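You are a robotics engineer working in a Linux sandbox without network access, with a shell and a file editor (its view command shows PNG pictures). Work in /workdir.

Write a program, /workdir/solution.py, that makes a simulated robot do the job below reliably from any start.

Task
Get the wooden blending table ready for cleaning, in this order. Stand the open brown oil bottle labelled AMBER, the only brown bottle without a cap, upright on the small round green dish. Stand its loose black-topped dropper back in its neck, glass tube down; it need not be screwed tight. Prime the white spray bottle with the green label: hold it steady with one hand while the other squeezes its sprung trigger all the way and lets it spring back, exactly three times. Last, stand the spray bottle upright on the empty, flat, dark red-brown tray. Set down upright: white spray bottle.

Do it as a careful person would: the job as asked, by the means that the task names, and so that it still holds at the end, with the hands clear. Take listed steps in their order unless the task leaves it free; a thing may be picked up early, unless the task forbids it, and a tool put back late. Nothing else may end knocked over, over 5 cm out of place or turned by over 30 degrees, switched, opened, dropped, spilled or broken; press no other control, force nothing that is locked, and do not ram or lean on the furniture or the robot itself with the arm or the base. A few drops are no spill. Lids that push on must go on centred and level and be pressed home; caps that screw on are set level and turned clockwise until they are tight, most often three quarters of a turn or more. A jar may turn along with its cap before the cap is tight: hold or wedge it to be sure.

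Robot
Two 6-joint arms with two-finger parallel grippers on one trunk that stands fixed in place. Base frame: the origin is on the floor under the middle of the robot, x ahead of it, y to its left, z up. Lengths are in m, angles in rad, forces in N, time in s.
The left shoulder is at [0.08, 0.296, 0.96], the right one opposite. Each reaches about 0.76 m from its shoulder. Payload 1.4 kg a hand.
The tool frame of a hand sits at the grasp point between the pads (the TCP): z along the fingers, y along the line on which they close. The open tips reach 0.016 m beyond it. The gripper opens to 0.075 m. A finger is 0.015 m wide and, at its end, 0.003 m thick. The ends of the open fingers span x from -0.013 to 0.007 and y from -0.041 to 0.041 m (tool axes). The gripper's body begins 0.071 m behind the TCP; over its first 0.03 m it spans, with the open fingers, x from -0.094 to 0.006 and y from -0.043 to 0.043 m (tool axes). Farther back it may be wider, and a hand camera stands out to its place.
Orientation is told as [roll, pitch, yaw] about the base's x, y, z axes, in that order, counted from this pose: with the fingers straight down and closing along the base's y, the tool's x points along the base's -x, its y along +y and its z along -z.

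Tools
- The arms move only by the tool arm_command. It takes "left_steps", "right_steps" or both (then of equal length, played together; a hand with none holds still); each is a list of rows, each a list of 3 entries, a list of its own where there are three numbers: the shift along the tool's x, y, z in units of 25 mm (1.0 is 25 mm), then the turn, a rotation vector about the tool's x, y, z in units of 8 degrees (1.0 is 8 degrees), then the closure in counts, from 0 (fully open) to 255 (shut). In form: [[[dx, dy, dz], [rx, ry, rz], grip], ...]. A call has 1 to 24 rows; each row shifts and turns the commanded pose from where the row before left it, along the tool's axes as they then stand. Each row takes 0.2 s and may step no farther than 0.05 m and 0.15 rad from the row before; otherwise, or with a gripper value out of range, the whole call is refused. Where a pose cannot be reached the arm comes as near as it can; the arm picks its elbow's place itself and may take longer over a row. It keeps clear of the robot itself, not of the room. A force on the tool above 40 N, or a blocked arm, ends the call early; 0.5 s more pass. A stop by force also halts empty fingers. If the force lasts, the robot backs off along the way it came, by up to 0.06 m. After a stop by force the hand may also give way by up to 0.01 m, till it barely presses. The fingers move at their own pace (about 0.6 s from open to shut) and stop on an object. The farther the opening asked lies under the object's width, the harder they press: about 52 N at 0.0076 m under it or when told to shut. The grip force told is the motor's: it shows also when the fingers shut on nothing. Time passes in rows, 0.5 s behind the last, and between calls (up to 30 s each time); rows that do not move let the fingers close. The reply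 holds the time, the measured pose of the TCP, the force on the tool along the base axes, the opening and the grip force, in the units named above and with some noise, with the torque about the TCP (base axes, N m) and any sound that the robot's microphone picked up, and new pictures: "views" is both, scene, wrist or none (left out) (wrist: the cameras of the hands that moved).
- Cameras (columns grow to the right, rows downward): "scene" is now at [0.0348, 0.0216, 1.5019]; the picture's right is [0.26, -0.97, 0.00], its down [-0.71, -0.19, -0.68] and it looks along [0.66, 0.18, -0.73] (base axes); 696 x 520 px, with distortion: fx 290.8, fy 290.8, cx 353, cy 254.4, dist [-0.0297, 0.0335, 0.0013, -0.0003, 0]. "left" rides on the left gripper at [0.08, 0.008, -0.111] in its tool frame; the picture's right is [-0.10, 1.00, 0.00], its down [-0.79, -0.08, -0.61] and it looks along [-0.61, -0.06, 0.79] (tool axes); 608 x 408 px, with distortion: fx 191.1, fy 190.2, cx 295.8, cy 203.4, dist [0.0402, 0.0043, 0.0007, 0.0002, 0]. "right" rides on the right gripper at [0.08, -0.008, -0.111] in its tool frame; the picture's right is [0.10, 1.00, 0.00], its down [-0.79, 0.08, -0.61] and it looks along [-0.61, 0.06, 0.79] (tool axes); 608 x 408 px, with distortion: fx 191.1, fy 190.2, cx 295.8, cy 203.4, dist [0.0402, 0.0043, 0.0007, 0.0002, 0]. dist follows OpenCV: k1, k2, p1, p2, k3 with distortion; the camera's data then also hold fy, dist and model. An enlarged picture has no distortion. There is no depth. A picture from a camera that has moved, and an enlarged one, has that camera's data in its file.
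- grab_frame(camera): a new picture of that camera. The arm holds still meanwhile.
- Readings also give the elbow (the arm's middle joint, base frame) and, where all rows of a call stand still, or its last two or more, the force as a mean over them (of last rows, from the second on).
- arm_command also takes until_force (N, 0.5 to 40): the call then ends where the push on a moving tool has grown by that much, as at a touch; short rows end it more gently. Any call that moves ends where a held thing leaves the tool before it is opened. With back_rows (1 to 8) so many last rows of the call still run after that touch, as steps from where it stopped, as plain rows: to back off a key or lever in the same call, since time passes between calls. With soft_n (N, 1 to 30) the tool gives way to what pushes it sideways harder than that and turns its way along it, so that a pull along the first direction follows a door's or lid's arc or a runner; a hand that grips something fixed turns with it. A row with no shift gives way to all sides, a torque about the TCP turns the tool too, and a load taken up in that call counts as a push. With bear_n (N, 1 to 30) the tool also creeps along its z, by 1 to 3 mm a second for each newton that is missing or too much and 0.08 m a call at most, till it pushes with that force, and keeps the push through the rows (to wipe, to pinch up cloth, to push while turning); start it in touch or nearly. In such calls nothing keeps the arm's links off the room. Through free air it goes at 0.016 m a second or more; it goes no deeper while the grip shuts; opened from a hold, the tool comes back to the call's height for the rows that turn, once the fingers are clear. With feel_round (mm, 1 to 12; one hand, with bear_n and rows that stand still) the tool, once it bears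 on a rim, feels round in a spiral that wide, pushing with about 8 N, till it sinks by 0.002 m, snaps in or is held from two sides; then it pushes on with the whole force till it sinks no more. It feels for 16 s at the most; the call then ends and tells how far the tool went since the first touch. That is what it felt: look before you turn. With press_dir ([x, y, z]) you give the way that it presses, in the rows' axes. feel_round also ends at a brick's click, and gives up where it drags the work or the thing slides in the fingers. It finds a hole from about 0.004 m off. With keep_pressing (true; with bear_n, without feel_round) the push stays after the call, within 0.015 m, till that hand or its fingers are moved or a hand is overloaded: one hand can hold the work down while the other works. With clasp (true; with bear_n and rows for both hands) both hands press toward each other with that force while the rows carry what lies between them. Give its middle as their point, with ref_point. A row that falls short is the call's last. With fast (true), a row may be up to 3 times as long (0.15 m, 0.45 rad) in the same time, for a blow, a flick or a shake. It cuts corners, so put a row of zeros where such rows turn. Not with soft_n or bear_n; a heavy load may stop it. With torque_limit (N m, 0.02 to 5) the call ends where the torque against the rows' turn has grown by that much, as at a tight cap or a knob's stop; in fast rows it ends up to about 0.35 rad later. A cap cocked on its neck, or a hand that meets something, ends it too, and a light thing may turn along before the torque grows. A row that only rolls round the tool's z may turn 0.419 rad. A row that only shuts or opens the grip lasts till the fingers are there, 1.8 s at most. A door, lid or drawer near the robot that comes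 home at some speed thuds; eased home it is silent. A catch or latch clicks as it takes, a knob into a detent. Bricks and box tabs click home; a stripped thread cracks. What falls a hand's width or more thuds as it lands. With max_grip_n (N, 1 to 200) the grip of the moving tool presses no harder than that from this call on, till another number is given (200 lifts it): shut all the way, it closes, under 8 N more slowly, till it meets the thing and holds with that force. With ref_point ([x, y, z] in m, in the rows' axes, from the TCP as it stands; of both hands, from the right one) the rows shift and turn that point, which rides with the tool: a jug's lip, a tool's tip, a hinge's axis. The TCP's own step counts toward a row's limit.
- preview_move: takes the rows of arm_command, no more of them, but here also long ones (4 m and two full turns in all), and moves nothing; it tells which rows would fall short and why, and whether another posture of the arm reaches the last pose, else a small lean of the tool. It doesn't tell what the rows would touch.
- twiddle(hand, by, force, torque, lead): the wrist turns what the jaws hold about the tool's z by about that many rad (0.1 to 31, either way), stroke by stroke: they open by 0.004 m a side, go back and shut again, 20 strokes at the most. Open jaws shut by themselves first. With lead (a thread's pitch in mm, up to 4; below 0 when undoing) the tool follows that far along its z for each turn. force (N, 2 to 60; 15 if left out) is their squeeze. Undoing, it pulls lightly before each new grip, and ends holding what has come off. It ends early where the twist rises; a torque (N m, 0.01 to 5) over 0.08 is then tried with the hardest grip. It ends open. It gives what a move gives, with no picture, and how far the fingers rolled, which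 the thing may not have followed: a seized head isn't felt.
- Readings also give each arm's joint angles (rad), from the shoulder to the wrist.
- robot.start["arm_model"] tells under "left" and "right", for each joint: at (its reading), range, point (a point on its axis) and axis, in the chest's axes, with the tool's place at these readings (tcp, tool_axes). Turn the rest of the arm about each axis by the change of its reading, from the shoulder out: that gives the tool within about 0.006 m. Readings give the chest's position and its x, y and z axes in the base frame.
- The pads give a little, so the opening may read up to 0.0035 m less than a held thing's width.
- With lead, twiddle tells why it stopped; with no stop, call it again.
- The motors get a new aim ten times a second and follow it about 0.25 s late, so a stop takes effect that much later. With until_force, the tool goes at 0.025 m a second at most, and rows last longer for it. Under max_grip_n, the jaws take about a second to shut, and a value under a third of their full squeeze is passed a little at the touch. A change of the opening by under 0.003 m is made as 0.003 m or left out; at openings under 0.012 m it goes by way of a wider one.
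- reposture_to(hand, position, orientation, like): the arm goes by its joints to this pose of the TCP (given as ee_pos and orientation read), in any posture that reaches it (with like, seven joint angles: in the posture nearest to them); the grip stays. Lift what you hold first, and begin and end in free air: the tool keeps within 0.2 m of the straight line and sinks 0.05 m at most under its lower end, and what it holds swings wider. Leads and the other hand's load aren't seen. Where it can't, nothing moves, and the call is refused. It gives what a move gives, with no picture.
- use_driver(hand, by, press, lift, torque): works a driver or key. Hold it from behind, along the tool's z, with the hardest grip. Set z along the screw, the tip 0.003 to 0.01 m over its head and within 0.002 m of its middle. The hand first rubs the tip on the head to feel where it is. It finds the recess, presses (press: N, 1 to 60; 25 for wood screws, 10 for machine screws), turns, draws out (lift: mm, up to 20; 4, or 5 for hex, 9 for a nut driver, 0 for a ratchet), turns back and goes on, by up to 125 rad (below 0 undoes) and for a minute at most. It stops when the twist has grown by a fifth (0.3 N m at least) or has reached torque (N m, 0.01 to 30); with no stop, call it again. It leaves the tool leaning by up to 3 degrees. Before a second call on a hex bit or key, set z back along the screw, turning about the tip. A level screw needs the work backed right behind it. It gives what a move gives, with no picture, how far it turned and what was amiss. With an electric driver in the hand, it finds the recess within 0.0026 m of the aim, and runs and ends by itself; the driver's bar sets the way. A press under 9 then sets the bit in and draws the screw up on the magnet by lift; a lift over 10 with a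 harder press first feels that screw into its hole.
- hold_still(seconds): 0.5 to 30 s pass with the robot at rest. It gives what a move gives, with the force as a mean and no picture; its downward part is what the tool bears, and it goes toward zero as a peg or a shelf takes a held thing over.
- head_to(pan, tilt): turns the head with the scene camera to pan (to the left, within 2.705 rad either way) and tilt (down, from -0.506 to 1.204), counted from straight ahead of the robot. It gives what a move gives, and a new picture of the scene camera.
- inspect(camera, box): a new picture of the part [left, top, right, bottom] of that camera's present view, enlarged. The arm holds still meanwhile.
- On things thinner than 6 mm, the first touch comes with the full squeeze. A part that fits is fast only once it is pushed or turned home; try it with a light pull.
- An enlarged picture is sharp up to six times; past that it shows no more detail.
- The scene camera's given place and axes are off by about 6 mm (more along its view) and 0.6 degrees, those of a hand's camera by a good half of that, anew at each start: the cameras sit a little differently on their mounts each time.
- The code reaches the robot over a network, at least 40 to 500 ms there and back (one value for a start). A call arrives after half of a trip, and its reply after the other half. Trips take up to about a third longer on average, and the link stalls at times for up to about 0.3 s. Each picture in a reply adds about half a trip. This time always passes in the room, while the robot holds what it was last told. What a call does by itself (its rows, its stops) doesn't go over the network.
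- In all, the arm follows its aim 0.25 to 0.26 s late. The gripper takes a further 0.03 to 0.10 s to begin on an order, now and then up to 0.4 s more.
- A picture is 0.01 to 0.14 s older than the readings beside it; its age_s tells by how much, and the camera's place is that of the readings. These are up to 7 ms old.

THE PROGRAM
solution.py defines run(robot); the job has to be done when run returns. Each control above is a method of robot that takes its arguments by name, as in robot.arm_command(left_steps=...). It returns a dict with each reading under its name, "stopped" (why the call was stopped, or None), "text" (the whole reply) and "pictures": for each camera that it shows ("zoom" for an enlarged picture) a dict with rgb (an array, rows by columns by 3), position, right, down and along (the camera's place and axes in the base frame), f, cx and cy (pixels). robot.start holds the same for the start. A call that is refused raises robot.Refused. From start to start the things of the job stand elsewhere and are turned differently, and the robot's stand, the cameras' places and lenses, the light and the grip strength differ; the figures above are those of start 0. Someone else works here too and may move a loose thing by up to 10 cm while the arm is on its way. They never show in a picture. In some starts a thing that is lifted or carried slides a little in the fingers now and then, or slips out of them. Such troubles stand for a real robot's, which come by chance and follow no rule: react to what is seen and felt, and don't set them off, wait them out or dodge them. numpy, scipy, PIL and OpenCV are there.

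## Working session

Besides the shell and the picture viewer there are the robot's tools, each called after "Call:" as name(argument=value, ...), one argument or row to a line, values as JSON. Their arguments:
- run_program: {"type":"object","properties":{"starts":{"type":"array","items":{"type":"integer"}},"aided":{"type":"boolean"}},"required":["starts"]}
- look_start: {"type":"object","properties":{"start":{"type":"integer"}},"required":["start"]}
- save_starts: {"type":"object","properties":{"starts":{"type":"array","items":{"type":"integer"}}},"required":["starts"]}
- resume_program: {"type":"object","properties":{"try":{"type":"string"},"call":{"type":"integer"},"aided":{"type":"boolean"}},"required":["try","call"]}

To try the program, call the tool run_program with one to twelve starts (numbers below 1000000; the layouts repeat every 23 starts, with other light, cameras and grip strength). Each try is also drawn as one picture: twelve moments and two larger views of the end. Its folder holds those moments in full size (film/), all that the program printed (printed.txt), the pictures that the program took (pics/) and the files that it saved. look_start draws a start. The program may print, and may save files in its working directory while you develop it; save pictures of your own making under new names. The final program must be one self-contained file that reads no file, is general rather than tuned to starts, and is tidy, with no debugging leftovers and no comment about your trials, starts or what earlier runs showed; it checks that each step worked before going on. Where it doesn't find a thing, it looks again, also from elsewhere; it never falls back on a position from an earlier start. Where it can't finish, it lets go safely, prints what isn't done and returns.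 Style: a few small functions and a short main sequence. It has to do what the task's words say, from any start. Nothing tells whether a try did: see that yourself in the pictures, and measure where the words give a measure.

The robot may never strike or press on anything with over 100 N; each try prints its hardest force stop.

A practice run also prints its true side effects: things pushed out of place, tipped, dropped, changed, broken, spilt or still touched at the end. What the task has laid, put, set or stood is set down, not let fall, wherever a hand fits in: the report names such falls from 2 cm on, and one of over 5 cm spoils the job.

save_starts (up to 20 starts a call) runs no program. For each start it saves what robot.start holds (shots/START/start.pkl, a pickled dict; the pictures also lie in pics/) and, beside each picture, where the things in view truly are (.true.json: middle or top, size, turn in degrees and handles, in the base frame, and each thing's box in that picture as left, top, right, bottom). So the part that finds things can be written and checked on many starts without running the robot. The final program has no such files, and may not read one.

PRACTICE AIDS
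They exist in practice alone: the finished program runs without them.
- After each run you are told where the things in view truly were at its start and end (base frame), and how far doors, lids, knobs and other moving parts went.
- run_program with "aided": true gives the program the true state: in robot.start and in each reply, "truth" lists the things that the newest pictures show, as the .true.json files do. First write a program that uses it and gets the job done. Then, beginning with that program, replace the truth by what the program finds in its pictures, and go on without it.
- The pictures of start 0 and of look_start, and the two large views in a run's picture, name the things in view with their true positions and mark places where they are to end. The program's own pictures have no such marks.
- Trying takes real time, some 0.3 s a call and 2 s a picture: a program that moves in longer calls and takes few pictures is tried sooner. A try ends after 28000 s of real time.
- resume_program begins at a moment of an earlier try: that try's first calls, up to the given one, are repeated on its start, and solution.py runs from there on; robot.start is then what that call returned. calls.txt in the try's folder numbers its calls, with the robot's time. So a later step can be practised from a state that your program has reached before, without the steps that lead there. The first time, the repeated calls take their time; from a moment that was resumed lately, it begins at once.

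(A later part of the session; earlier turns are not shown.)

```bash
cd /workdir && cat src/65_bench.py src/70_moves.py
```

```text
# ---------------------------------------------------------------- cameras and what they have shown

WOOD = (190, 135, 86)
SEAT = {"dish": 0.004, "bottle": 0.020, "tray": 0.004}  # from a target's foot up to the foot of what it bears
LEANING = 4.5 * DEG
BALL = turned((700, -700), (1000, 0), (700, 700))[::4]
FOUND = dict.fromkeys(SHAPES, 0.5) | {"bottle": 0.42, "dish": 0.6, "tray": 0.55}  # the least quality of a fit
HIDDEN_BY = dict.fromkeys(SHAPES, ["spray"]) | {"spray": [], "bottle": ["spray", "dropper"], "dish": ["spray", "bottle"]}


class Camera:
    """The scene camera, or the camera of an arm, whose pose it corrects."""

    def __init__(self, robot, arms, arm=None):
        self.robot, self.arms, self.arm = robot, arms, arm
        self.name = arm.side if arm else "scene"
        self.woods, self.offset = [], np.zeros(3)
        if arm:
            self.find_mount(View(robot.start["pictures"][self.name]))

    def find_mount(self, view):
        """Measure by the open fingers in its picture how far the camera sits from its told place."""
        hand = self.arm.reading
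        sight = Sight(view, np.array((wood_colour(view) or [WOOD])[0]), [place(hand, PALM)])
        fingers = [("steel", part) for part in finger_parts(self.arm.width, np.sign(self.arm.base[1]))]
        seen, quality = fit(sight, fingers, hand, spread_of(0.006, 0.006), rounds=2)
        if quality > 0.35:
            self.offset = (hand.p - seen.p) @ hand.R

    def look(self, picture=None):
        """Take a picture and square it with the room."""
        self.picture = picture or self.robot.grab_frame(camera=self.name)["pictures"][self.name]
        told = View(self.picture)
        self.woods += wood_colour(told)
        hands = [place(self.arm.reading, part - self.offset) for part in hand_parts(self.arm.width)] if self.arm else []
        self.turn = squaring(told, uncovered(told, hands))
        if self.arm:
            self.arm.turn = self.arm.reading.R.T @ self.turn @ self.arm.reading.R
        return self.sight(self.picture)

    def view(self, picture):
        if not self.arm:
            return View(picture, self.turn, self.offset)
        mount = picture["position"] - place(self.arm.reading, -self.offset)
        return View(picture, self.turn, self.arm.pose.p + self.turn @ mount - picture["position"])

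    def sight(self, picture, covers=()):
        own = [place(arm.pose, part) for arm in self.arms for part in hand_parts(arm.width)]
        if not self.arm:
            own += [ball[:3] + ball[3] * BALL for arm in self.arms for ball in arm.balls if ball[3] > 0.01]
        return Sight(self.view(picture), np.median(self.woods or [WOOD], 0), own + list(covers))

    def zoom(self, points, margin, covers=()):
        """An enlarged sight of these points and a margin round them."""
        view = self.view(self.picture)
        pixels = view.pixels(np.vstack([points + margin * side * axis for axis in view.axes[:2] for side in (1, -1)]))
        low, high = pixels.min(0).clip(0, view.size), pixels.max(0).clip(0, view.size)
        half = max(((high - low) / view.size).max(), 1 / 6) * view.size / 2
        middle = ((low + high) / 2).clip(half, view.size - half)
        box = [int(v) for v in np.r_[middle - half, middle + half]]
        return self.sight(self.robot.inspect(camera=self.name, box=box)["pictures"]["zoom"], covers)


def cloud_of(kind, pose):
    return place(pose, np.vstack([cloud for _, cloud in SHAPES[kind]]))


def spread_of(across, up, tilt=0.001, yaw=0.001):
    return np.array([across, across, up, tilt, tilt, yaw])


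def locate(sight, kind, guess, reach, up=0.0003, yaws=(0,)):
    """Pose and quality of an upright thing near guess: within reach on the level, about up in height, at these turns."""
    shape = SHAPES[kind]
    ray = unit(place(guess, middle_of(shape)) - sight.view.position)
    depths = np.linspace(-reach, reach, 7) if up > 0.001 else [0]
    starts = [slide(sight, shape, Pose(guess.p + d * ray, rot(UP * yaw) @ guess.R), reach) for yaw in yaws for d in depths]
    found = []
    for _, start in sorted(starts, key=lambda s: -s[0])[:4]:
        spread = spread_of(reach, up, yaw=0.2 if kind in YAWS and up < 0.001 else 0.001)
        pose, quality = fit(sight, shape, Pose(guess.p, start.R), spread, start)
        found.append((pose, (quality + slide(sight, shape, pose, 0.002)[0]) / 2))
    return max(found, key=lambda f: f[1] + 0.3 * shown(sight, kind, f[0]))


def shown(sight, kind, pose):
    """The share of a thing that nothing known hides in this sight."""
    return sight.shows(sight.view.pixels(cloud_of(kind, pose))).mean()


class Bench:
    """The robot, and what it knows of the table and of the job."""

    def __init__(self, robot):
        self.robot = robot
        self.arms = [Arm(robot, side) for side in ("left", "right")]
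        self.scene = Camera(robot, self.arms)
        self.cameras = {arm: Camera(robot, self.arms, arm) for arm in self.arms}
        self.things, self.seen, self.clutter, self.edge, self.load = {}, set(), [], 0.0, None
        self.handled, self.placed, self.seated, self.strokes, self.clearings, self.tried = set(), {}, False, 0, 0, []

    def knows(self, kind):
        return kind in self.things or FALLEN.get(kind) in self.things

    def without(self, kind):
        """The same bench, as if that thing were gone."""
        bare = copy(self)
        bare.things = {other: pose for other, pose in self.things.items() if other != kind}
        return bare

    def stand(self, kind, pose, on_target):
        """Note that the load stands here; a dropper in the bottle has come along."""
        self.things[kind], self.placed[kind], self.load = pose, on_target, None
        if kind == "bottle" and self.placed.get("dropper"):
            self.things["dropper"] = shifted(pose, SEAT["bottle"] * UP)

    def blocks(self, *without):
        """The obstacles, but for these things and a dropper that goes with its bottle."""
        if self.placed.get("dropper") and ("bottle" in without or "bottle" not in self.things):
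            without += ("dropper",)
        return self.clutter + [b for kind, pose in self.things.items() if kind not in without for b in blocks_of(kind, pose)]

    def close_up(self, camera, kind, pose, margin):
        """An enlarged sight of a thing, without what is carried, stands on it or, for the head, before it."""
        def hides(where):
            return apart(where, pose) < 0.04 or camera is self.scene and np.hypot(*where.p[:2]) < np.hypot(*pose.p[:2])

        before = [(other, where) for other, where in self.things.items() if other in HIDDEN_BY[kind] and hides(where)]
        before += [(self.load.kind, self.load.pose)] if self.load else []
        return camera.zoom(cloud_of(kind, pose), margin, [place(where, part) for other, where in before for _, part in SHAPES[other]])

    def lookalike(self, sight, kind, pose):
        """Whether what fits here is one of the capped bottles."""
        if kind == "bottle":
            return capped(sight, pose) and not ("dropper" in self.things and apart(self.things["dropper"], pose) < 0.015)
        return kind in FALLEN.values() and gaps(np.r_[pose.p + 0.02 * UP, 0], self.clutter) < 0

    def find(self, camera, sight, kind):
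        """Look for a thing, first where it was, leaning on a rim or not; it is forgotten if that place is in view and empty."""
        last, hidden = self.things.pop(kind, None), False
        if last:
            close = self.close_up(camera, kind, last, 0.03)
            pose, quality = locate(close, kind, Pose(last.p, rot(UP * yaw_of(last))), 0.02)
            hidden = shown(close, kind, last) < 0.5
            if kind != "dropper" and (self.placed.get(kind) or lean(last) > LEANING):
                tilted, sure = fit(close, SHAPES[kind], last, spread_of(0.02, 0.002, 0.1, 0.2), pose, rounds=3)
                if sure > 0.45 and lean(tilted) > LEANING:
                    pose, quality = tilted, sure
            if quality > (0.55 if kind == "spray" else 0.35 if apart(pose, last) < 0.015 else FOUND[kind]):
                self.things[kind] = pose
                return True
        for guess in map(standing, candidates(sight, kind) + ([last.p] if last else [])):
            close = self.close_up(camera, kind, guess, 0.04)
            pose, quality = locate(close, kind, guess, 0.035, yaws=YAWS.get(kind, [0]))
            if quality > FOUND[kind] and not self.lookalike(close, kind, pose):
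                self.things[kind] = pose
                return True
        if hidden:
            self.things[kind] = last
        return False

    def survey(self, kinds=THINGS):
        sight = self.scene.look(self.robot.head_to(pan=0.05, tilt=0.8)["pictures"]["scene"])
        self.seen -= {*kinds, *map(FALLEN.get, kinds)}
        for kind in kinds:
            if self.find(self.scene, sight, kind):
                self.seen.add(kind)
                self.things.pop(FALLEN.get(kind), None)
            elif kind in self.handled & set(FALLEN) and self.find(self.scene, sight, FALLEN[kind]):
                self.seen.add(FALLEN[kind])
                self.things.pop(kind, None)
                self.placed[kind] = False
        if len(kinds) > 1:
            self.edge = front_edge(sight)
            self.clutter = clutter(sight, self.edge, self.things)

    def gauge(self):
        """Correct the scene camera's place along its view by the sizes in which it shows the things."""
        rises = [fit(self.close_up(self.scene, kind, pose, 0.02), SHAPES[kind], pose, spread_of(0.1, 0.1), rounds=3)[0].p[2] - pose.p[2]
                 for kind, pose in self.things.items()]
        along = np.array(self.scene.picture["along"])
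        self.scene.offset = np.median(rises or [0]).clip(-0.025, 0.025) * along / -along[2]


# ---------------------------------------------------------------- handling

SLID = {"bottle": 0.028, "dropper": 0.021}  # how far a thing has slid when the pads close on its neck or bulb
AIMS = np.array([0, 1.5, -1.5, 0, 3, -3]) / 1000  # for the tube, in turn, along the head's line of sight
CAGE = 0.036  # an opening that leaves the dropper's collar loose between the pads


def legs(bench, arm, goal, without=(), load=None):
    """The stances on the way to goal, round the things and the other arm; with a load, in short legs."""
    others = [(x, y, 0, 0, 0, r, z - r, z + r) for other in bench.arms if other is not arm for x, y, z, r in other.balls[::2]]
    here, blocks = stance_of(arm.pose), bench.blocks(*without) + others
    clear, stances = route(arm, here, goal, blocks, load)
    if clear < min(0.002, room(arm, here, blocks, load)[0] - 0.002):
        raise Setback(f"the {arm.side} arm has no clear way")
    for a, b in zip(stances, stances[1:]):
        way = sweep(arm, a, b, np.linspace(0.05, 1, 20))
        yield from np.array_split(way, 1 if load is None else 1 + int(np.linalg.norm((way[-1] - way[0]) * [12, 12, 0, 3.5, 0])))


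def travel(bench, arm, goal, load=None):
    """Go to a stance; the wrist rolls into and out of steep ones on the spot."""
    def above(stance):
        return np.r_[stance[:2], TABLE + 0.14, bearing(stance[:3] - arm.base), 35 * DEG]

    if stance_of(arm.pose)[4] > STEEP:
        arm.move(pose_at(above(stance_of(arm.pose))), step=0.03)
    for leg in legs(bench, arm, above(goal) if goal[4] > STEEP else goal, (), load):
        arm.follow(list(map(pose_at, leg)), 0.04 if load is None else 0.02)
    if goal[4] > STEEP:
        arm.move(pose_at(goal), step=0.03)


def leave_start(arm):
    arm.follow([pose_at([0.22, arm.pose.p[1], 1.12, 0, 50 * DEG]), pose_at(arm.home)], 0.04)


def confirm(bench, kind):
    """Check with the scene camera, unless the arms hide it, that a thing still stands where it stood."""
    known = bench.things[kind]
    close = bench.close_up(bench.scene, kind, known, 0.03)
    if kind in bench.seen and shown(close, kind, known) > 0.5:
        seen, quality = locate(close, kind, known, 0.012)
        if quality < 0.3 or apart(seen, known) > 0.008:
            raise Setback(f"the {kind} has been moved")


def sight_in(bench, arm, kind, reach):
    """Correct the arm's pose by where its camera shows a thing of the table."""
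    camera, known = bench.cameras[arm], bench.things[kind]
    camera.look()
    seen, quality = locate(bench.close_up(camera, kind, known, reach), kind, known, reach, up=0.015)
    if quality < 0.25 or np.linalg.norm(seen.p - known.p) > reach + 0.012:
        raise Setback(f"the {kind} is not in front of the hand")
    arm.shift = arm.shift + known.p - seen.p


def close_in(bench, arm, kind, grasp, stance):
    """Bring the open fingers to a stance at a thing, looking twice; the tall spray bottle is best seen from afar."""
    arm.jaws(grasp.opening)
    travel(bench, arm, stand_off(grasp, stance))
    arm.grasp = grasp
    bench.handled.add(kind)
    confirm(bench, kind)
    sight_in(bench, arm, kind, 0.032)
    arm.move(pose_at(stand_off(grasp, stance)), near=0.004)
    if kind != "spray":
        arm.move(pose_at(stance), near=0.003)
    sight_in(bench, arm, kind, 0.012)
    arm.shifts.append(arm.shift)
    if kind == "spray":  # line up once more just before the tips pass the trigger
        arm.move(pose_at(0.62 * stance + 0.38 * stand_off(grasp, stance)), near=0.002)
    arm.move(pose_at(stance), near=0.002)
    if np.linalg.norm(arm.pose.p - stance[:3]) > 0.009:
        raise Setback(f"the {arm.side} hand did not get to the {kind}")


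def take_hold(bench, arm, kind, grasp, pose):
    """Grasp a thing; the closing jaws square it to this pose."""
    close_in(bench, arm, kind, grasp, grasp_stance(grasp, pose))
    arm.jaws(0, grasp.force)
    if abs(arm.width - grasp.width) > 0.007:
        raise Setback(f"the fingers did not get the {kind}")
    arm.holding, bench.things[kind] = min(arm.width, grasp.width) - 0.004 if kind == "spray" else 0.005, pose


def let_go(bench, arm):
    """Open the fingers, draw back the way they came, and go home."""
    if arm.grasp:
        arm.jaws(arm.grasp.opening)
        arm.move(pose_at(stand_off(arm.grasp, stance_of(arm.pose))))
    arm.grasp = bench.load = None
    travel(bench, arm, arm.home)
    arm.shift = np.median(arm.shifts or [np.zeros(3)], 0)


class Load:
    """A thing in a hand."""

    def __init__(self, bench, arm, kind, grasp):
        self.bench, self.arm, self.kind, self.grasp = bench, arm, kind, grasp
        self.source, bench.load = bench.things.pop(kind), self
        self.local = self.as_picked = within(arm.pose, self.source)
        arm.command = Pose(arm.reading.p, arm.command.R)
        self.unloaded, self.backdrop, self.aims = arm.lead, None, cycle(AIMS)

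    @property
    def pose(self):
        return riding(self.arm.pose, self.local)

    @property
    def sunk(self):
        """How far the thing hangs under the height at which it is carried."""
        return TABLE + LIFT[self.kind] - self.pose.p[2]

    @property
    def slid(self):
        """How far the thing has slid down in the fingers."""
        return riding(self.arm.pose, self.as_picked).p[2] - self.pose.p[2]

    def hand_for(self, goal):
        return riding(goal, within(self.pose, self.arm.pose))

    def move(self, goal, **options):
        self.arm.move(self.hand_for(goal), **options)

    def lift(self):
        """Take the weight up little by little, so that the thing stays upright, then raise it."""
        start = self.pose
        for _ in range(15):
            if self.pose.p[2] < start.p[2] + 0.006:
                self.move(shifted(start, 0.012 * UP))
        self.move(Pose(np.r_[start.p[:2], TABLE + LIFT[self.kind]], start.R), near=0.004)

    def carry_over(self, goal, target):
        """Carry the thing over goal, and see before each leg whether it has slid down in the fingers."""
        for leg in legs(self.bench, self.arm, hover(self.kind, self.grasp, goal), [target], load_of(self.kind, self.grasp)):
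            self.sight(None, 0.03)
            if self.sunk > 0.012:
                self.lift()
            leg[:, 2] = self.arm.pose.p[2] + self.sunk
            self.arm.follow(list(map(pose_at, leg)), 0.02)

    def sight_by_hand(self, target, reach):
        """Measure where the bottle or dropper sits in the fingers and where it is over its target."""
        bench, camera, shape = self.bench, self.bench.cameras[self.arm], SHAPES[self.kind]
        if target:
            sight_in(bench, self.arm, target, reach)
        else:
            camera.look()
        picked, spread, tries = riding(self.arm.pose, self.as_picked), spread_of(0.004, 0.02, 0.025), []
        lower = shifted(picked, -SLID[self.kind] * UP)
        if self.arm.width < self.grasp.width - 0.008 and self.slid < 0.009:
            self.local = within(self.arm.pose, lower)
        for guess in (self.pose, lower):
            close = camera.zoom(cloud_of(self.kind, guess), 0.02)
            tries.append((close, *fit(close, shape, picked, spread, slide(close, shape, guess, 0.018)[1])))
            if tries[-1][2] > 0.35:
                break
        close, pose, quality = max(tries, key=lambda found: found[2])
        if target == "bottle":
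            side = bench.scene.zoom(place(pose, np.outer([-0.02, 0.06], UP)), 0.015)
            pose = fit_tube(side, self.backdrop, pose, level(bearing(pose.p - close.view.position)))
        if quality > 0.3:
            self.local = within(self.arm.pose, pose)

    def sight_by_head(self, reach, stands=False):
        """Measure how the spray bottle hangs in the fingers; the arm tells its distance, or else the ground it stands on."""
        self.bench.cameras[self.arm].look()
        spread = spread_of(0.03, 0.001 if stands else 0.03, 0.08, 0.3)
        for guess in (self.pose, shifted(self.pose, -0.045 * UP)):
            close = self.bench.scene.zoom(cloud_of("spray", guess), reach + 0.01)
            seen, quality = fit(close, SHAPES["spray"], guess, spread, locate(close, "spray", guess, reach)[0], rounds=4)
            if quality > 0.55:
                break
        else:
            return
        ray, grasped = place(seen, middle_of(SHAPES["spray"])) - close.view.position, self.grasp.height * UP
        miss, known = place(seen, grasped) - place(self.pose, grasped), UP if stands else ray * [1, 1, 0]
        back = -ray * (miss @ known) / (ray @ known)
        self.arm.shift = self.arm.shift + (miss + back) * [1, 1, 0]
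        seen = shifted(seen, back)
        if not stands:
            seen = fit(close, SHAPES["spray"], seen, spread_of(0.001, 0.03, 0.15, 0.3), rounds=3, pivot=grasped)[0]
        self.local = within(self.arm.pose, seen)
        if self.slid > 0.035 and self.sunk > 0.03:
            self.arm.lose_hold()

    def sight(self, target, reach):
        if self.kind == "spray":
            self.sight_by_head(reach)
        else:
            self.sight_by_hand(target, reach)

    def align(self, goal, target, above, near):
        """Bring the thing to stand square over goal."""
        for reach in (0.03, 0.01, 0.01, 0.01):
            self.sight(target, reach)
            if reach < 0.03 and apart(self.pose, goal) < near:
                return
            self.move(shifted(goal, above * UP), near=0.0012)

    def lower(self, goal):
        """Go down till something bears the thing."""
        self.move(shifted(goal, 0.006 * UP), step=0.008, near=0.004)
        if self.kind != "spray":  # too light to bend the arm
            self.unloaded = self.arm.lead
        self.arm.ease(self.hand_for(shifted(goal, -0.006 * UP)), self.unloaded)
        rest = self.pose
        self.local = within(self.arm.pose, Pose(np.r_[rest.p[:2], goal.p[2]], rest.R))
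        if rest.p[2] > goal.p[2] + (0.014 if self.kind == "spray" else 0.008):
            raise Setback(f"the {self.kind} came to rest too high")

    def thread(self, goal):
        """Picture the space over the neck without the tube, then lead the tube down till the collar is at the rim."""
        above, goal = self.pose, shifted(goal, next(self.aims) * level(bearing(goal.p)))
        self.move(shifted(above, 0.045 * UP))
        self.backdrop = self.bench.scene.zoom(place(goal, np.outer([0.06, 0.14], UP)), 0.02)
        self.move(above, near=0.004)
        self.align(goal, "bottle", 0.083, 0.0012)
        for height in (0.079, 0.076, 0.074, 0.071, 0.066, 0.06, 0.052, 0.035, 0.02):
            self.move(shifted(goal, height * UP), step=0.008)
            if self.pose.p[2] > goal.p[2] + height + 0.007:
                raise Setback("the tube missed the neck")
        self.move(shifted(goal, 0.0095 * UP), step=0.008, near=0.001)

    def release(self):
        """Let the ground take the whole weight, upright; open the fingers and, if the thing has slid, bring them back down it."""
        arm, upright = self.arm, self.hand_for(standing(self.pose.p, yaw_of(self.pose)))
        for _ in range(14):
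            if arm.command.p[2] > riding(arm.reading, self.unloaded).p[2] + 0.012:
                arm.move(Pose(np.r_[upright.p[:2], arm.pose.p[2] - 0.012], upright.R), step=0.008)
        high = (arm.pose.p[2] - TABLE - self.grasp.height) * (arm.width > 0.005)
        arm.jaws(self.grasp.opening)
        if high > 0.025:
            arm.move(shifted(arm.pose, (0.01 - high) * (UP + 0.5 * level(stance_of(arm.pose)[3]))))

    def set_down(self, goal, target):
        """Carry the thing over goal and lower it there; the fingers stay shut."""
        self.carry_over(goal, target)
        if target:
            confirm(self.bench, target)
        if target == "bottle":
            self.thread(goal)
        else:
            self.align(goal, target, 0.018, 0.003 if target else 0.008)
            self.lower(goal)
        if target == "tray":
            self.sight_by_head(0.015, stands=True)
            if apart(self.pose, goal) > 0.011 or lean(self.pose) > 5 * DEG:
                raise Setback("the spray bottle is not in the middle of the tray")
        self.bench.stand(self.kind, goal, bool(target))


def collar_down(bench, arm):
    """Whether the hand's camera shows the dropper upright, with its collar down over the neck."""
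    sight_in(bench, arm, "bottle", 0.006)
    seat = shifted(bench.things["bottle"], SEAT["bottle"] * UP)
    close = bench.cameras[arm].zoom(cloud_of("dropper", seat), 0.02)
    pose, quality = fit(close, SHAPES["dropper"], seat, spread_of(0.002, 0.002, 0.03))
    return quality > 0.47 and lean(pose) < 5 * DEG and pose.p[2] < seat.p[2] + 0.0015


def settle(bench, arm, stance):
    """Leave the collar loose on the rim and nudge it from both sides till it sinks over the neck."""
    arm.jaws(CAGE)
    middle, ahead = pose_at(raised(stance, 0.004)), level(stance[3])
    for _ in range(8):
        bench.seated = collar_down(bench, arm)
        if bench.seated:
            return
        confirm(bench, "bottle")
        for along, aside in ((-3, -8), (3, -8), (3, 8), (-3, 8), (0, 0)):
            arm.move(shifted(middle, (along * ahead + aside * middle.R[:, 1]) / 1000), step=0.006, near=0.002)
```

```bash
cd /workdir && cat src/80_main.py; cd dev; python tr.py 46.5022 dish; grep -n -iE "moved|slid|lost|again" ../runs/046_start5022/log.txt | head -20
```

```text
# ---------------------------------------------------------------- choosing where things go

def seats(bench, target):
    """The poses in which a thing may stand on or in its target, and what each costs."""
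    askew = np.tile(np.arange(-15, 16, 5), 2) * DEG if target == "tray" else 0 * AROUND
    turns = askew + np.repeat([0, np.pi], 7) if target == "tray" else AROUND
    foot, axes = bench.things[target]
    return [Pose(foot + SEAT[target] * UP, axes @ rot(UP * turn)) for turn in turns], 3 * np.abs(askew)


def hidden_place(bench):
    """A point of the table that the spray bottle hides from the head."""
    return bench.things["spray"].p * [1.4, 1.4, 1]


def shadow(bench):
    """A block for whatever may stand behind the spray bottle, as long as a thing is missing."""
    if len(bench.things) == len(THINGS) or "spray" not in bench.things:
        return []
    foot = bench.things["spray"].p
    return [(*(foot + 0.28 * level(bearing(foot)))[:2], bearing(foot), 0.17, 0.02, 0.02, TABLE, TABLE + 0.11)]


def free_spots(bench, kind):
    """Poses on the bare table, well away from its edge and from the other things."""
    blocks, radius = bench.blocks(kind) + shadow(bench), 0.075 if kind == "spray" else 0.05
    points = [(x, y) for x in np.arange(bench.edge + 0.07, 0.62, 0.03) for y in np.arange(-0.24, 0.25, 0.03)
              if gaps(np.array([(x, y, TABLE + z, radius) for z in (-0.02, 0.05)]), blocks).min() > 0]
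    if not points:
        raise Setback(f"there is no room to put the {kind} aside")
    return [standing(point, yaw) for point in points for yaw in YAWS.get(kind, AROUND)]


def plan_move(bench, kind, goals, costs, target=None):
    onto = blocks_of(target, bench.things[target]) if target else []
    blocks = bench.blocks(kind, target) + (shadow(bench) if kind == "spray" else [])
    return plan_carry(bench.arms, kind, bench.things[kind], goals, costs, blocks, onto)


def onward_merits(bench, poses):
    """For each pose of the spray bottle, how well it can be taken from there to the tray."""
    blocks, best = bench.blocks("spray", "tray"), np.full(len(poses), -np.inf)
    for arm in bench.arms:
        for grasp in GRASPS["spray"]:
            put = put_merits(arm, "spray", grasp, seats(bench, "tray")[0], blocks).max()
            if put > -np.inf:
                best = np.maximum(best, put + put_merits(arm, "spray", grasp, poses, blocks) - grasp.cost)
    return best


def plan_righting(bench, kind, target):
    """How to take a fallen thing so that it can be turned upright, or else to lay it where that can be done; or None."""
    fallen, (steep, upright) = FALLEN[kind], RIGHTING[kind]
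    blocks, (foot, axes) = bench.blocks(fallen), bench.things[fallen]
    onward = [put_merits(arm, kind, upright, seats(bench, target)[0], bench.blocks(fallen, target)).max() for arm in bench.arms]
    onward = np.clip(onward, -1 if kind == "bottle" else None, 0)[:, None]  # the bottle can be stood down on the way

    def merits_of(poses):
        ends = [standing(pose.p, bearing(pose.p - arm.base)) for arm in bench.arms for pose in poses]
        return ends, onward + [np.minimum(put_merits(arm, fallen, steep, poses, blocks), put_merits(arm, kind, upright, part, blocks))
                               for arm, part in zip(bench.arms, (ends[:len(poses)], ends[len(poses):]))]

    lies = [Pose(foot, axes @ rot(UP * turn * DEG)) for turn in (0, 10, -10, 20, -20)]
    for lie in lies[:3]:
        ends, merits = merits_of([lie])
        if merits.max() > -np.inf:
            return Carry(bench.arms[merits.argmax()], fallen, steep, lie, ends[merits.argmax()])
    spots = free_spots(bench, fallen)
    costs = -2 * merits_of(spots)[1].max(0)
    return next(filter(None, (plan_carry(bench.arms, fallen, lie, spots, costs, blocks, []) for lie in lies)), None)


def plan_bringing(bench, kind, target):
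    return plan_move(bench, kind, *seats(bench, target), target) if kind in bench.things else plan_righting(bench, kind, target)


def plan_relay(bench, kind, target):
    """How to stand a thing between the arms and near its target, or None."""
    spots = free_spots(bench, kind)
    costs = np.array([10 * (abs(spot.p[1]) + apart(spot, bench.things[target])) for spot in spots])
    return plan_move(bench, kind, spots, costs) if kind in bench.things else None


def times_tried(bench, pose):
    """How often the spray bottle has stood like this when it was in the way or was to be primed."""
    return sum(apart(pose, tried) < 0.05 for tried in bench.tried)


def nearness(poses, a, b):
    """For each pose, 1 if it stands on the line from a to b, down to 0 at some distance from it."""
    points, way = np.array([pose.p - a for pose in poses])[:, :2], (b - a)[:2]
    share = (points @ way / (way @ way + 1e-9)).clip(0, 1)
    return ramp(np.linalg.norm(points - share[:, None] * way, axis=1), 0.24, 0.06)


# ---------------------------------------------------------------- the steps

LUCK = np.random.default_rng(0)  # varies the side from which the dropper is tried again


def new_seat(load, target):
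    """Find the target again and choose a seat on it that suits the grasp, or None."""
    bench = load.bench
    bench.survey([target])
    if target not in bench.seen:
        load.carry_over(load.source, target)
        bench.survey([target])
    if target not in bench.things:
        return None
    goals, costs = seats(bench, target)
    merits = put_merits(load.arm, load.kind, load.grasp, goals, bench.blocks(target)) - costs
    merits += (target == "bottle") * LUCK.random(len(goals))
    return goals[merits.argmax()] if merits.max() > -np.inf else None


def deliver(load, goal, target):
    """Take a load to goal, or to a seat on target that is chosen anew; if that can't be done, put it back."""
    patience = 12 if load.kind == "dropper" else 4
    for attempt in range(patience + 3):
        try:
            load.lift()
            if target and (attempt or not goal):
                goal = new_seat(load, target)
            if not goal or attempt >= patience:
                goal, target = load.source, None
            load.set_down(goal, target)
            break
        except Setback as trouble:
            if not load.arm.holding:
                load.release()
                raise
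            print(trouble)
    if target == "bottle":
        settle(load.bench, load.arm, grasp_stance(load.grasp, goal))
    else:
        load.release()
    let_go(load.bench, load.arm)


def carry(bench, plan, target=None):
    if not plan:
        raise Setback("there is no way to reach and carry the thing")
    take_hold(bench, *plan[:4])
    deliver(Load(bench, *plan[:3]), plan.goal, target)


def lay_nearer(bench, plan):
    arm, kind, grasp, source, goal = plan
    take_hold(bench, arm, kind, grasp, source)
    del bench.things[kind]
    arm.move(pose_at(hover(kind, grasp, source)), near=0.004)
    travel(bench, arm, hover(kind, grasp, goal), load_of(kind, grasp))
    arm.move(pose_at(grasp_stance(grasp, goal)), step=0.008, near=0.004)
    bench.things[kind] = goal
    let_go(bench, arm)


def stand_up(bench, plan, kind, target):
    """Take a fallen thing from above, turn it upright in the air and carry it on to its target."""
    arm, grasp = plan.arm, RIGHTING[kind][1]
    take_hold(bench, *plan[:4])
    del bench.things[plan.kind]
    arm.move(shifted(arm.pose, 0.05 * UP))
    arm.move(pose_at(hover(kind, grasp, plan.goal)), step=0.02)
    arm.grasp, bench.things[kind] = grasp, riding(arm.pose, within(pose_at(grasp_stance(grasp, plan.goal)), plan.goal))
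    load = Load(bench, arm, kind, grasp)
    load.source = plan.goal
    deliver(load, None, target)


def clear_away(bench, kind):
    """Stand the spray bottle where it neither hides nor hinders the other things, least of all this one."""
    where = {other: bench.things[other].p if other in bench.things else hidden_place(bench) for other in THINGS}
    spots = free_spots(bench, "spray")
    costs = 8 * np.max([nearness(spots, 0 * UP, where[other]) for other in ("bottle", "dish", "dropper")], 0)
    for other in {kind, "dropper"}:
        ends = np.array([where[other], where["dish"]])
        base = min((arm.base for arm in bench.arms), key=lambda base: np.linalg.norm(ends - base, axis=1).max())
        lines = [ends, (base, ends[0]), (base, ends[1])]
        costs += (10 if other == kind else 5) * np.max([nearness(spots, *line) for line in lines], 0)
    bench.tried.append(bench.things["spray"])
    costs += 8 * np.array([times_tried(bench, spot) for spot in spots])
    costs -= 0.3 * priming_merits(bench.arms, spots, bench.blocks("spray"))[0].clip(-1)
    carry(bench, plan_move(bench, "spray", spots, costs))
    bench.clearings += 1


def restand_spray(bench):
    """Stand the spray bottle where both hands can prime it and from where it can go to the tray."""
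    spots = free_spots(bench, "spray")
    merits = np.array([-2 * apart(spot, bench.things["spray"]) - times_tried(bench, spot) for spot in spots])
    if bench.strokes < 3:
        merits += priming_merits(bench.arms, spots, bench.blocks("spray"))[0]
    keep = np.argsort(-merits)[:400 if bench.strokes < 3 else None]
    spots, merits = [spots[k] for k in keep], merits[keep]
    if "tray" in bench.things:
        merits += 0.5 * onward_merits(bench, spots).clip(-4)
    carry(bench, plan_move(bench, "spray", spots, -merits))


def search(bench, kind):
    """Look with the hands' cameras for a thing that the head has not found."""
    for arm in bench.arms:
        for heading in (-30 * DEG * np.sign(arm.base[1]), 0):
            if not bench.knows(kind):
                travel(bench, arm, np.r_[arm.base + 0.24 * level(heading) + 0.19 * UP, heading, 40 * DEG])
                bench.find(bench.cameras[arm], bench.cameras[arm].look(), kind)
                travel(bench, arm, arm.home)
    if not bench.knows(kind):
        raise Setback(f"the {kind} is not to be seen")


def bring(bench, kind, target):
    """Put a thing onto or into its target, or else do what must come before that."""
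    missing = [other for other in (THINGS if kind == "bottle" else (kind, target)) if not bench.knows(other)]
    may_clear = kind != "spray" and "spray" in bench.things and bench.clearings < 3
    if missing and may_clear and not bench.clearings:
        return clear_away(bench, kind)
    for other in missing:
        search(bench, other)
    plan = plan_bringing(bench, kind, target)
    if plan and plan.kind == kind:
        carry(bench, plan, target)
    elif plan and plan.grasp.pitch > STEEP:
        stand_up(bench, plan, kind, target)
    elif plan:
        lay_nearer(bench, plan)
    elif kind == "spray":
        restand_spray(bench)
    elif may_clear and plan_bringing(bench.without("spray"), kind, target):
        clear_away(bench, kind)
    elif (plan := plan_relay(bench, kind, target)) or not may_clear:
        carry(bench, plan)
    else:
        clear_away(bench, kind)


def seat_dropper(bench):
    if not placed(bench, "dropper", "bottle"):
        return bring(bench, "dropper", "bottle")
    search(bench, "bottle")
    goals, blocks = seats(bench, "bottle")[0], bench.blocks("dropper", "bottle")
    grasp = next(grasp for grasp in GRASPS["dropper"] if grasp.pitch > 32 * DEG)
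    merits = np.array([put_merits(arm, "dropper", grasp, goals, blocks) + 2 * LUCK.random(len(goals)) for arm in bench.arms])
    if merits.max() == -np.inf:
        raise Setback("the dropper is out of reach")
    side, k = np.unravel_index(merits.argmax(), merits.shape)
    arm, stance = bench.arms[side], grasp_stance(grasp, goals[k])
    close_in(bench, arm, "bottle", grasp, raised(stance, 0.004))
    settle(bench, arm, stance)
    let_go(bench, arm)


def prime(bench):
    """One hand holds the body while the other pinches the trigger against the collar and lets it spring back."""
    search(bench, "spray")
    (merit_here,), (way,) = priming_merits(bench.arms, [bench.things["spray"]], bench.blocks("spray"))
    if merit_here < 1.3 or times_tried(bench, bench.things["spray"]) > 1:
        return restand_spray(bench)
    bench.tried.append(bench.things["spray"])
    holder, hold, squeezer, pinch = way
    take_hold(bench, holder, "spray", hold, bench.things["spray"])
    close_in(bench, squeezer, "spray", pinch, grasp_stance(pinch, bench.things["spray"]))
    while bench.strokes < 3:
        full = squeezer.jaws(0, pinch.force) or abs(squeezer.width - pinch.width) < 0.002
        if not (squeezer.jaws(OPEN) or full):
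            raise Setback("the trigger did not go all the way")
        bench.strokes += 1
    let_go(bench, squeezer)
    let_go(bench, holder)


def placed(bench, kind, target):
    """Whether a thing stood upright on or in its target when both were last seen."""
    if kind in bench.things and target in bench.things:
        local = within(bench.things[target], bench.things[kind])
        if target == "tray":
            there = (np.abs(place(local, SHAPES["spray"][0][1][:48])[:, :2]) < [0.069, 0.049]).all()
        else:
            there = np.hypot(*local.p[:2]) < (0.016 if target == "dish" else 0.021)
        bench.placed[kind] = there and lean(bench.things[kind]) < LEANING
    return bench.placed.get(kind, False)


def withdraw(bench):
    """Open the hands, the higher one first, and take them clear of the table."""
    for arm in sorted(bench.arms, key=lambda arm: -arm.pose.p[2]):
        for _ in range(2):
            try:
                if arm.grasp or np.linalg.norm(arm.pose.p - arm.home[:3]) > 0.06:
                    let_go(bench, arm)
                break
            except Setback as trouble:
                print(trouble)


TURNS = 16
STEPS = [
    ("stand the bottle on the dish", lambda b: placed(b, "bottle", "dish"), lambda b: bring(b, "bottle", "dish")),
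    ("stand the dropper in the neck", lambda b: placed(b, "dropper", "bottle") and b.seated, seat_dropper),
    ("prime the spray bottle", lambda b: b.strokes == 3, prime),
    ("stand the spray bottle on the tray", lambda b: placed(b, "spray", "tray"), lambda b: bring(b, "spray", "tray")),
]


def run(robot):
    bench = Bench(robot)
    for arm in bench.arms:
        leave_start(arm)
    bench.survey()
    bench.gauge()
    for turns_left in range(TURNS, -1, -1):
        bench.survey()
        to_do = [(name, act) for name, done, act in STEPS if not done(bench)]
        if not to_do or not turns_left:
            break
        try:
            to_do[0][1](bench)
        except (Setback, robot.Refused) as trouble:
            print(trouble)
            withdraw(bench)
    print("Not done: " + "; ".join(name for name, _ in to_do) if to_do else "Done.")
4 [0.503 0.049 0.935] 104.0 0
54 [0.479 0.059 0.935] 106.0 0
33:#61 t57 SETBACK the dish has been moved
```

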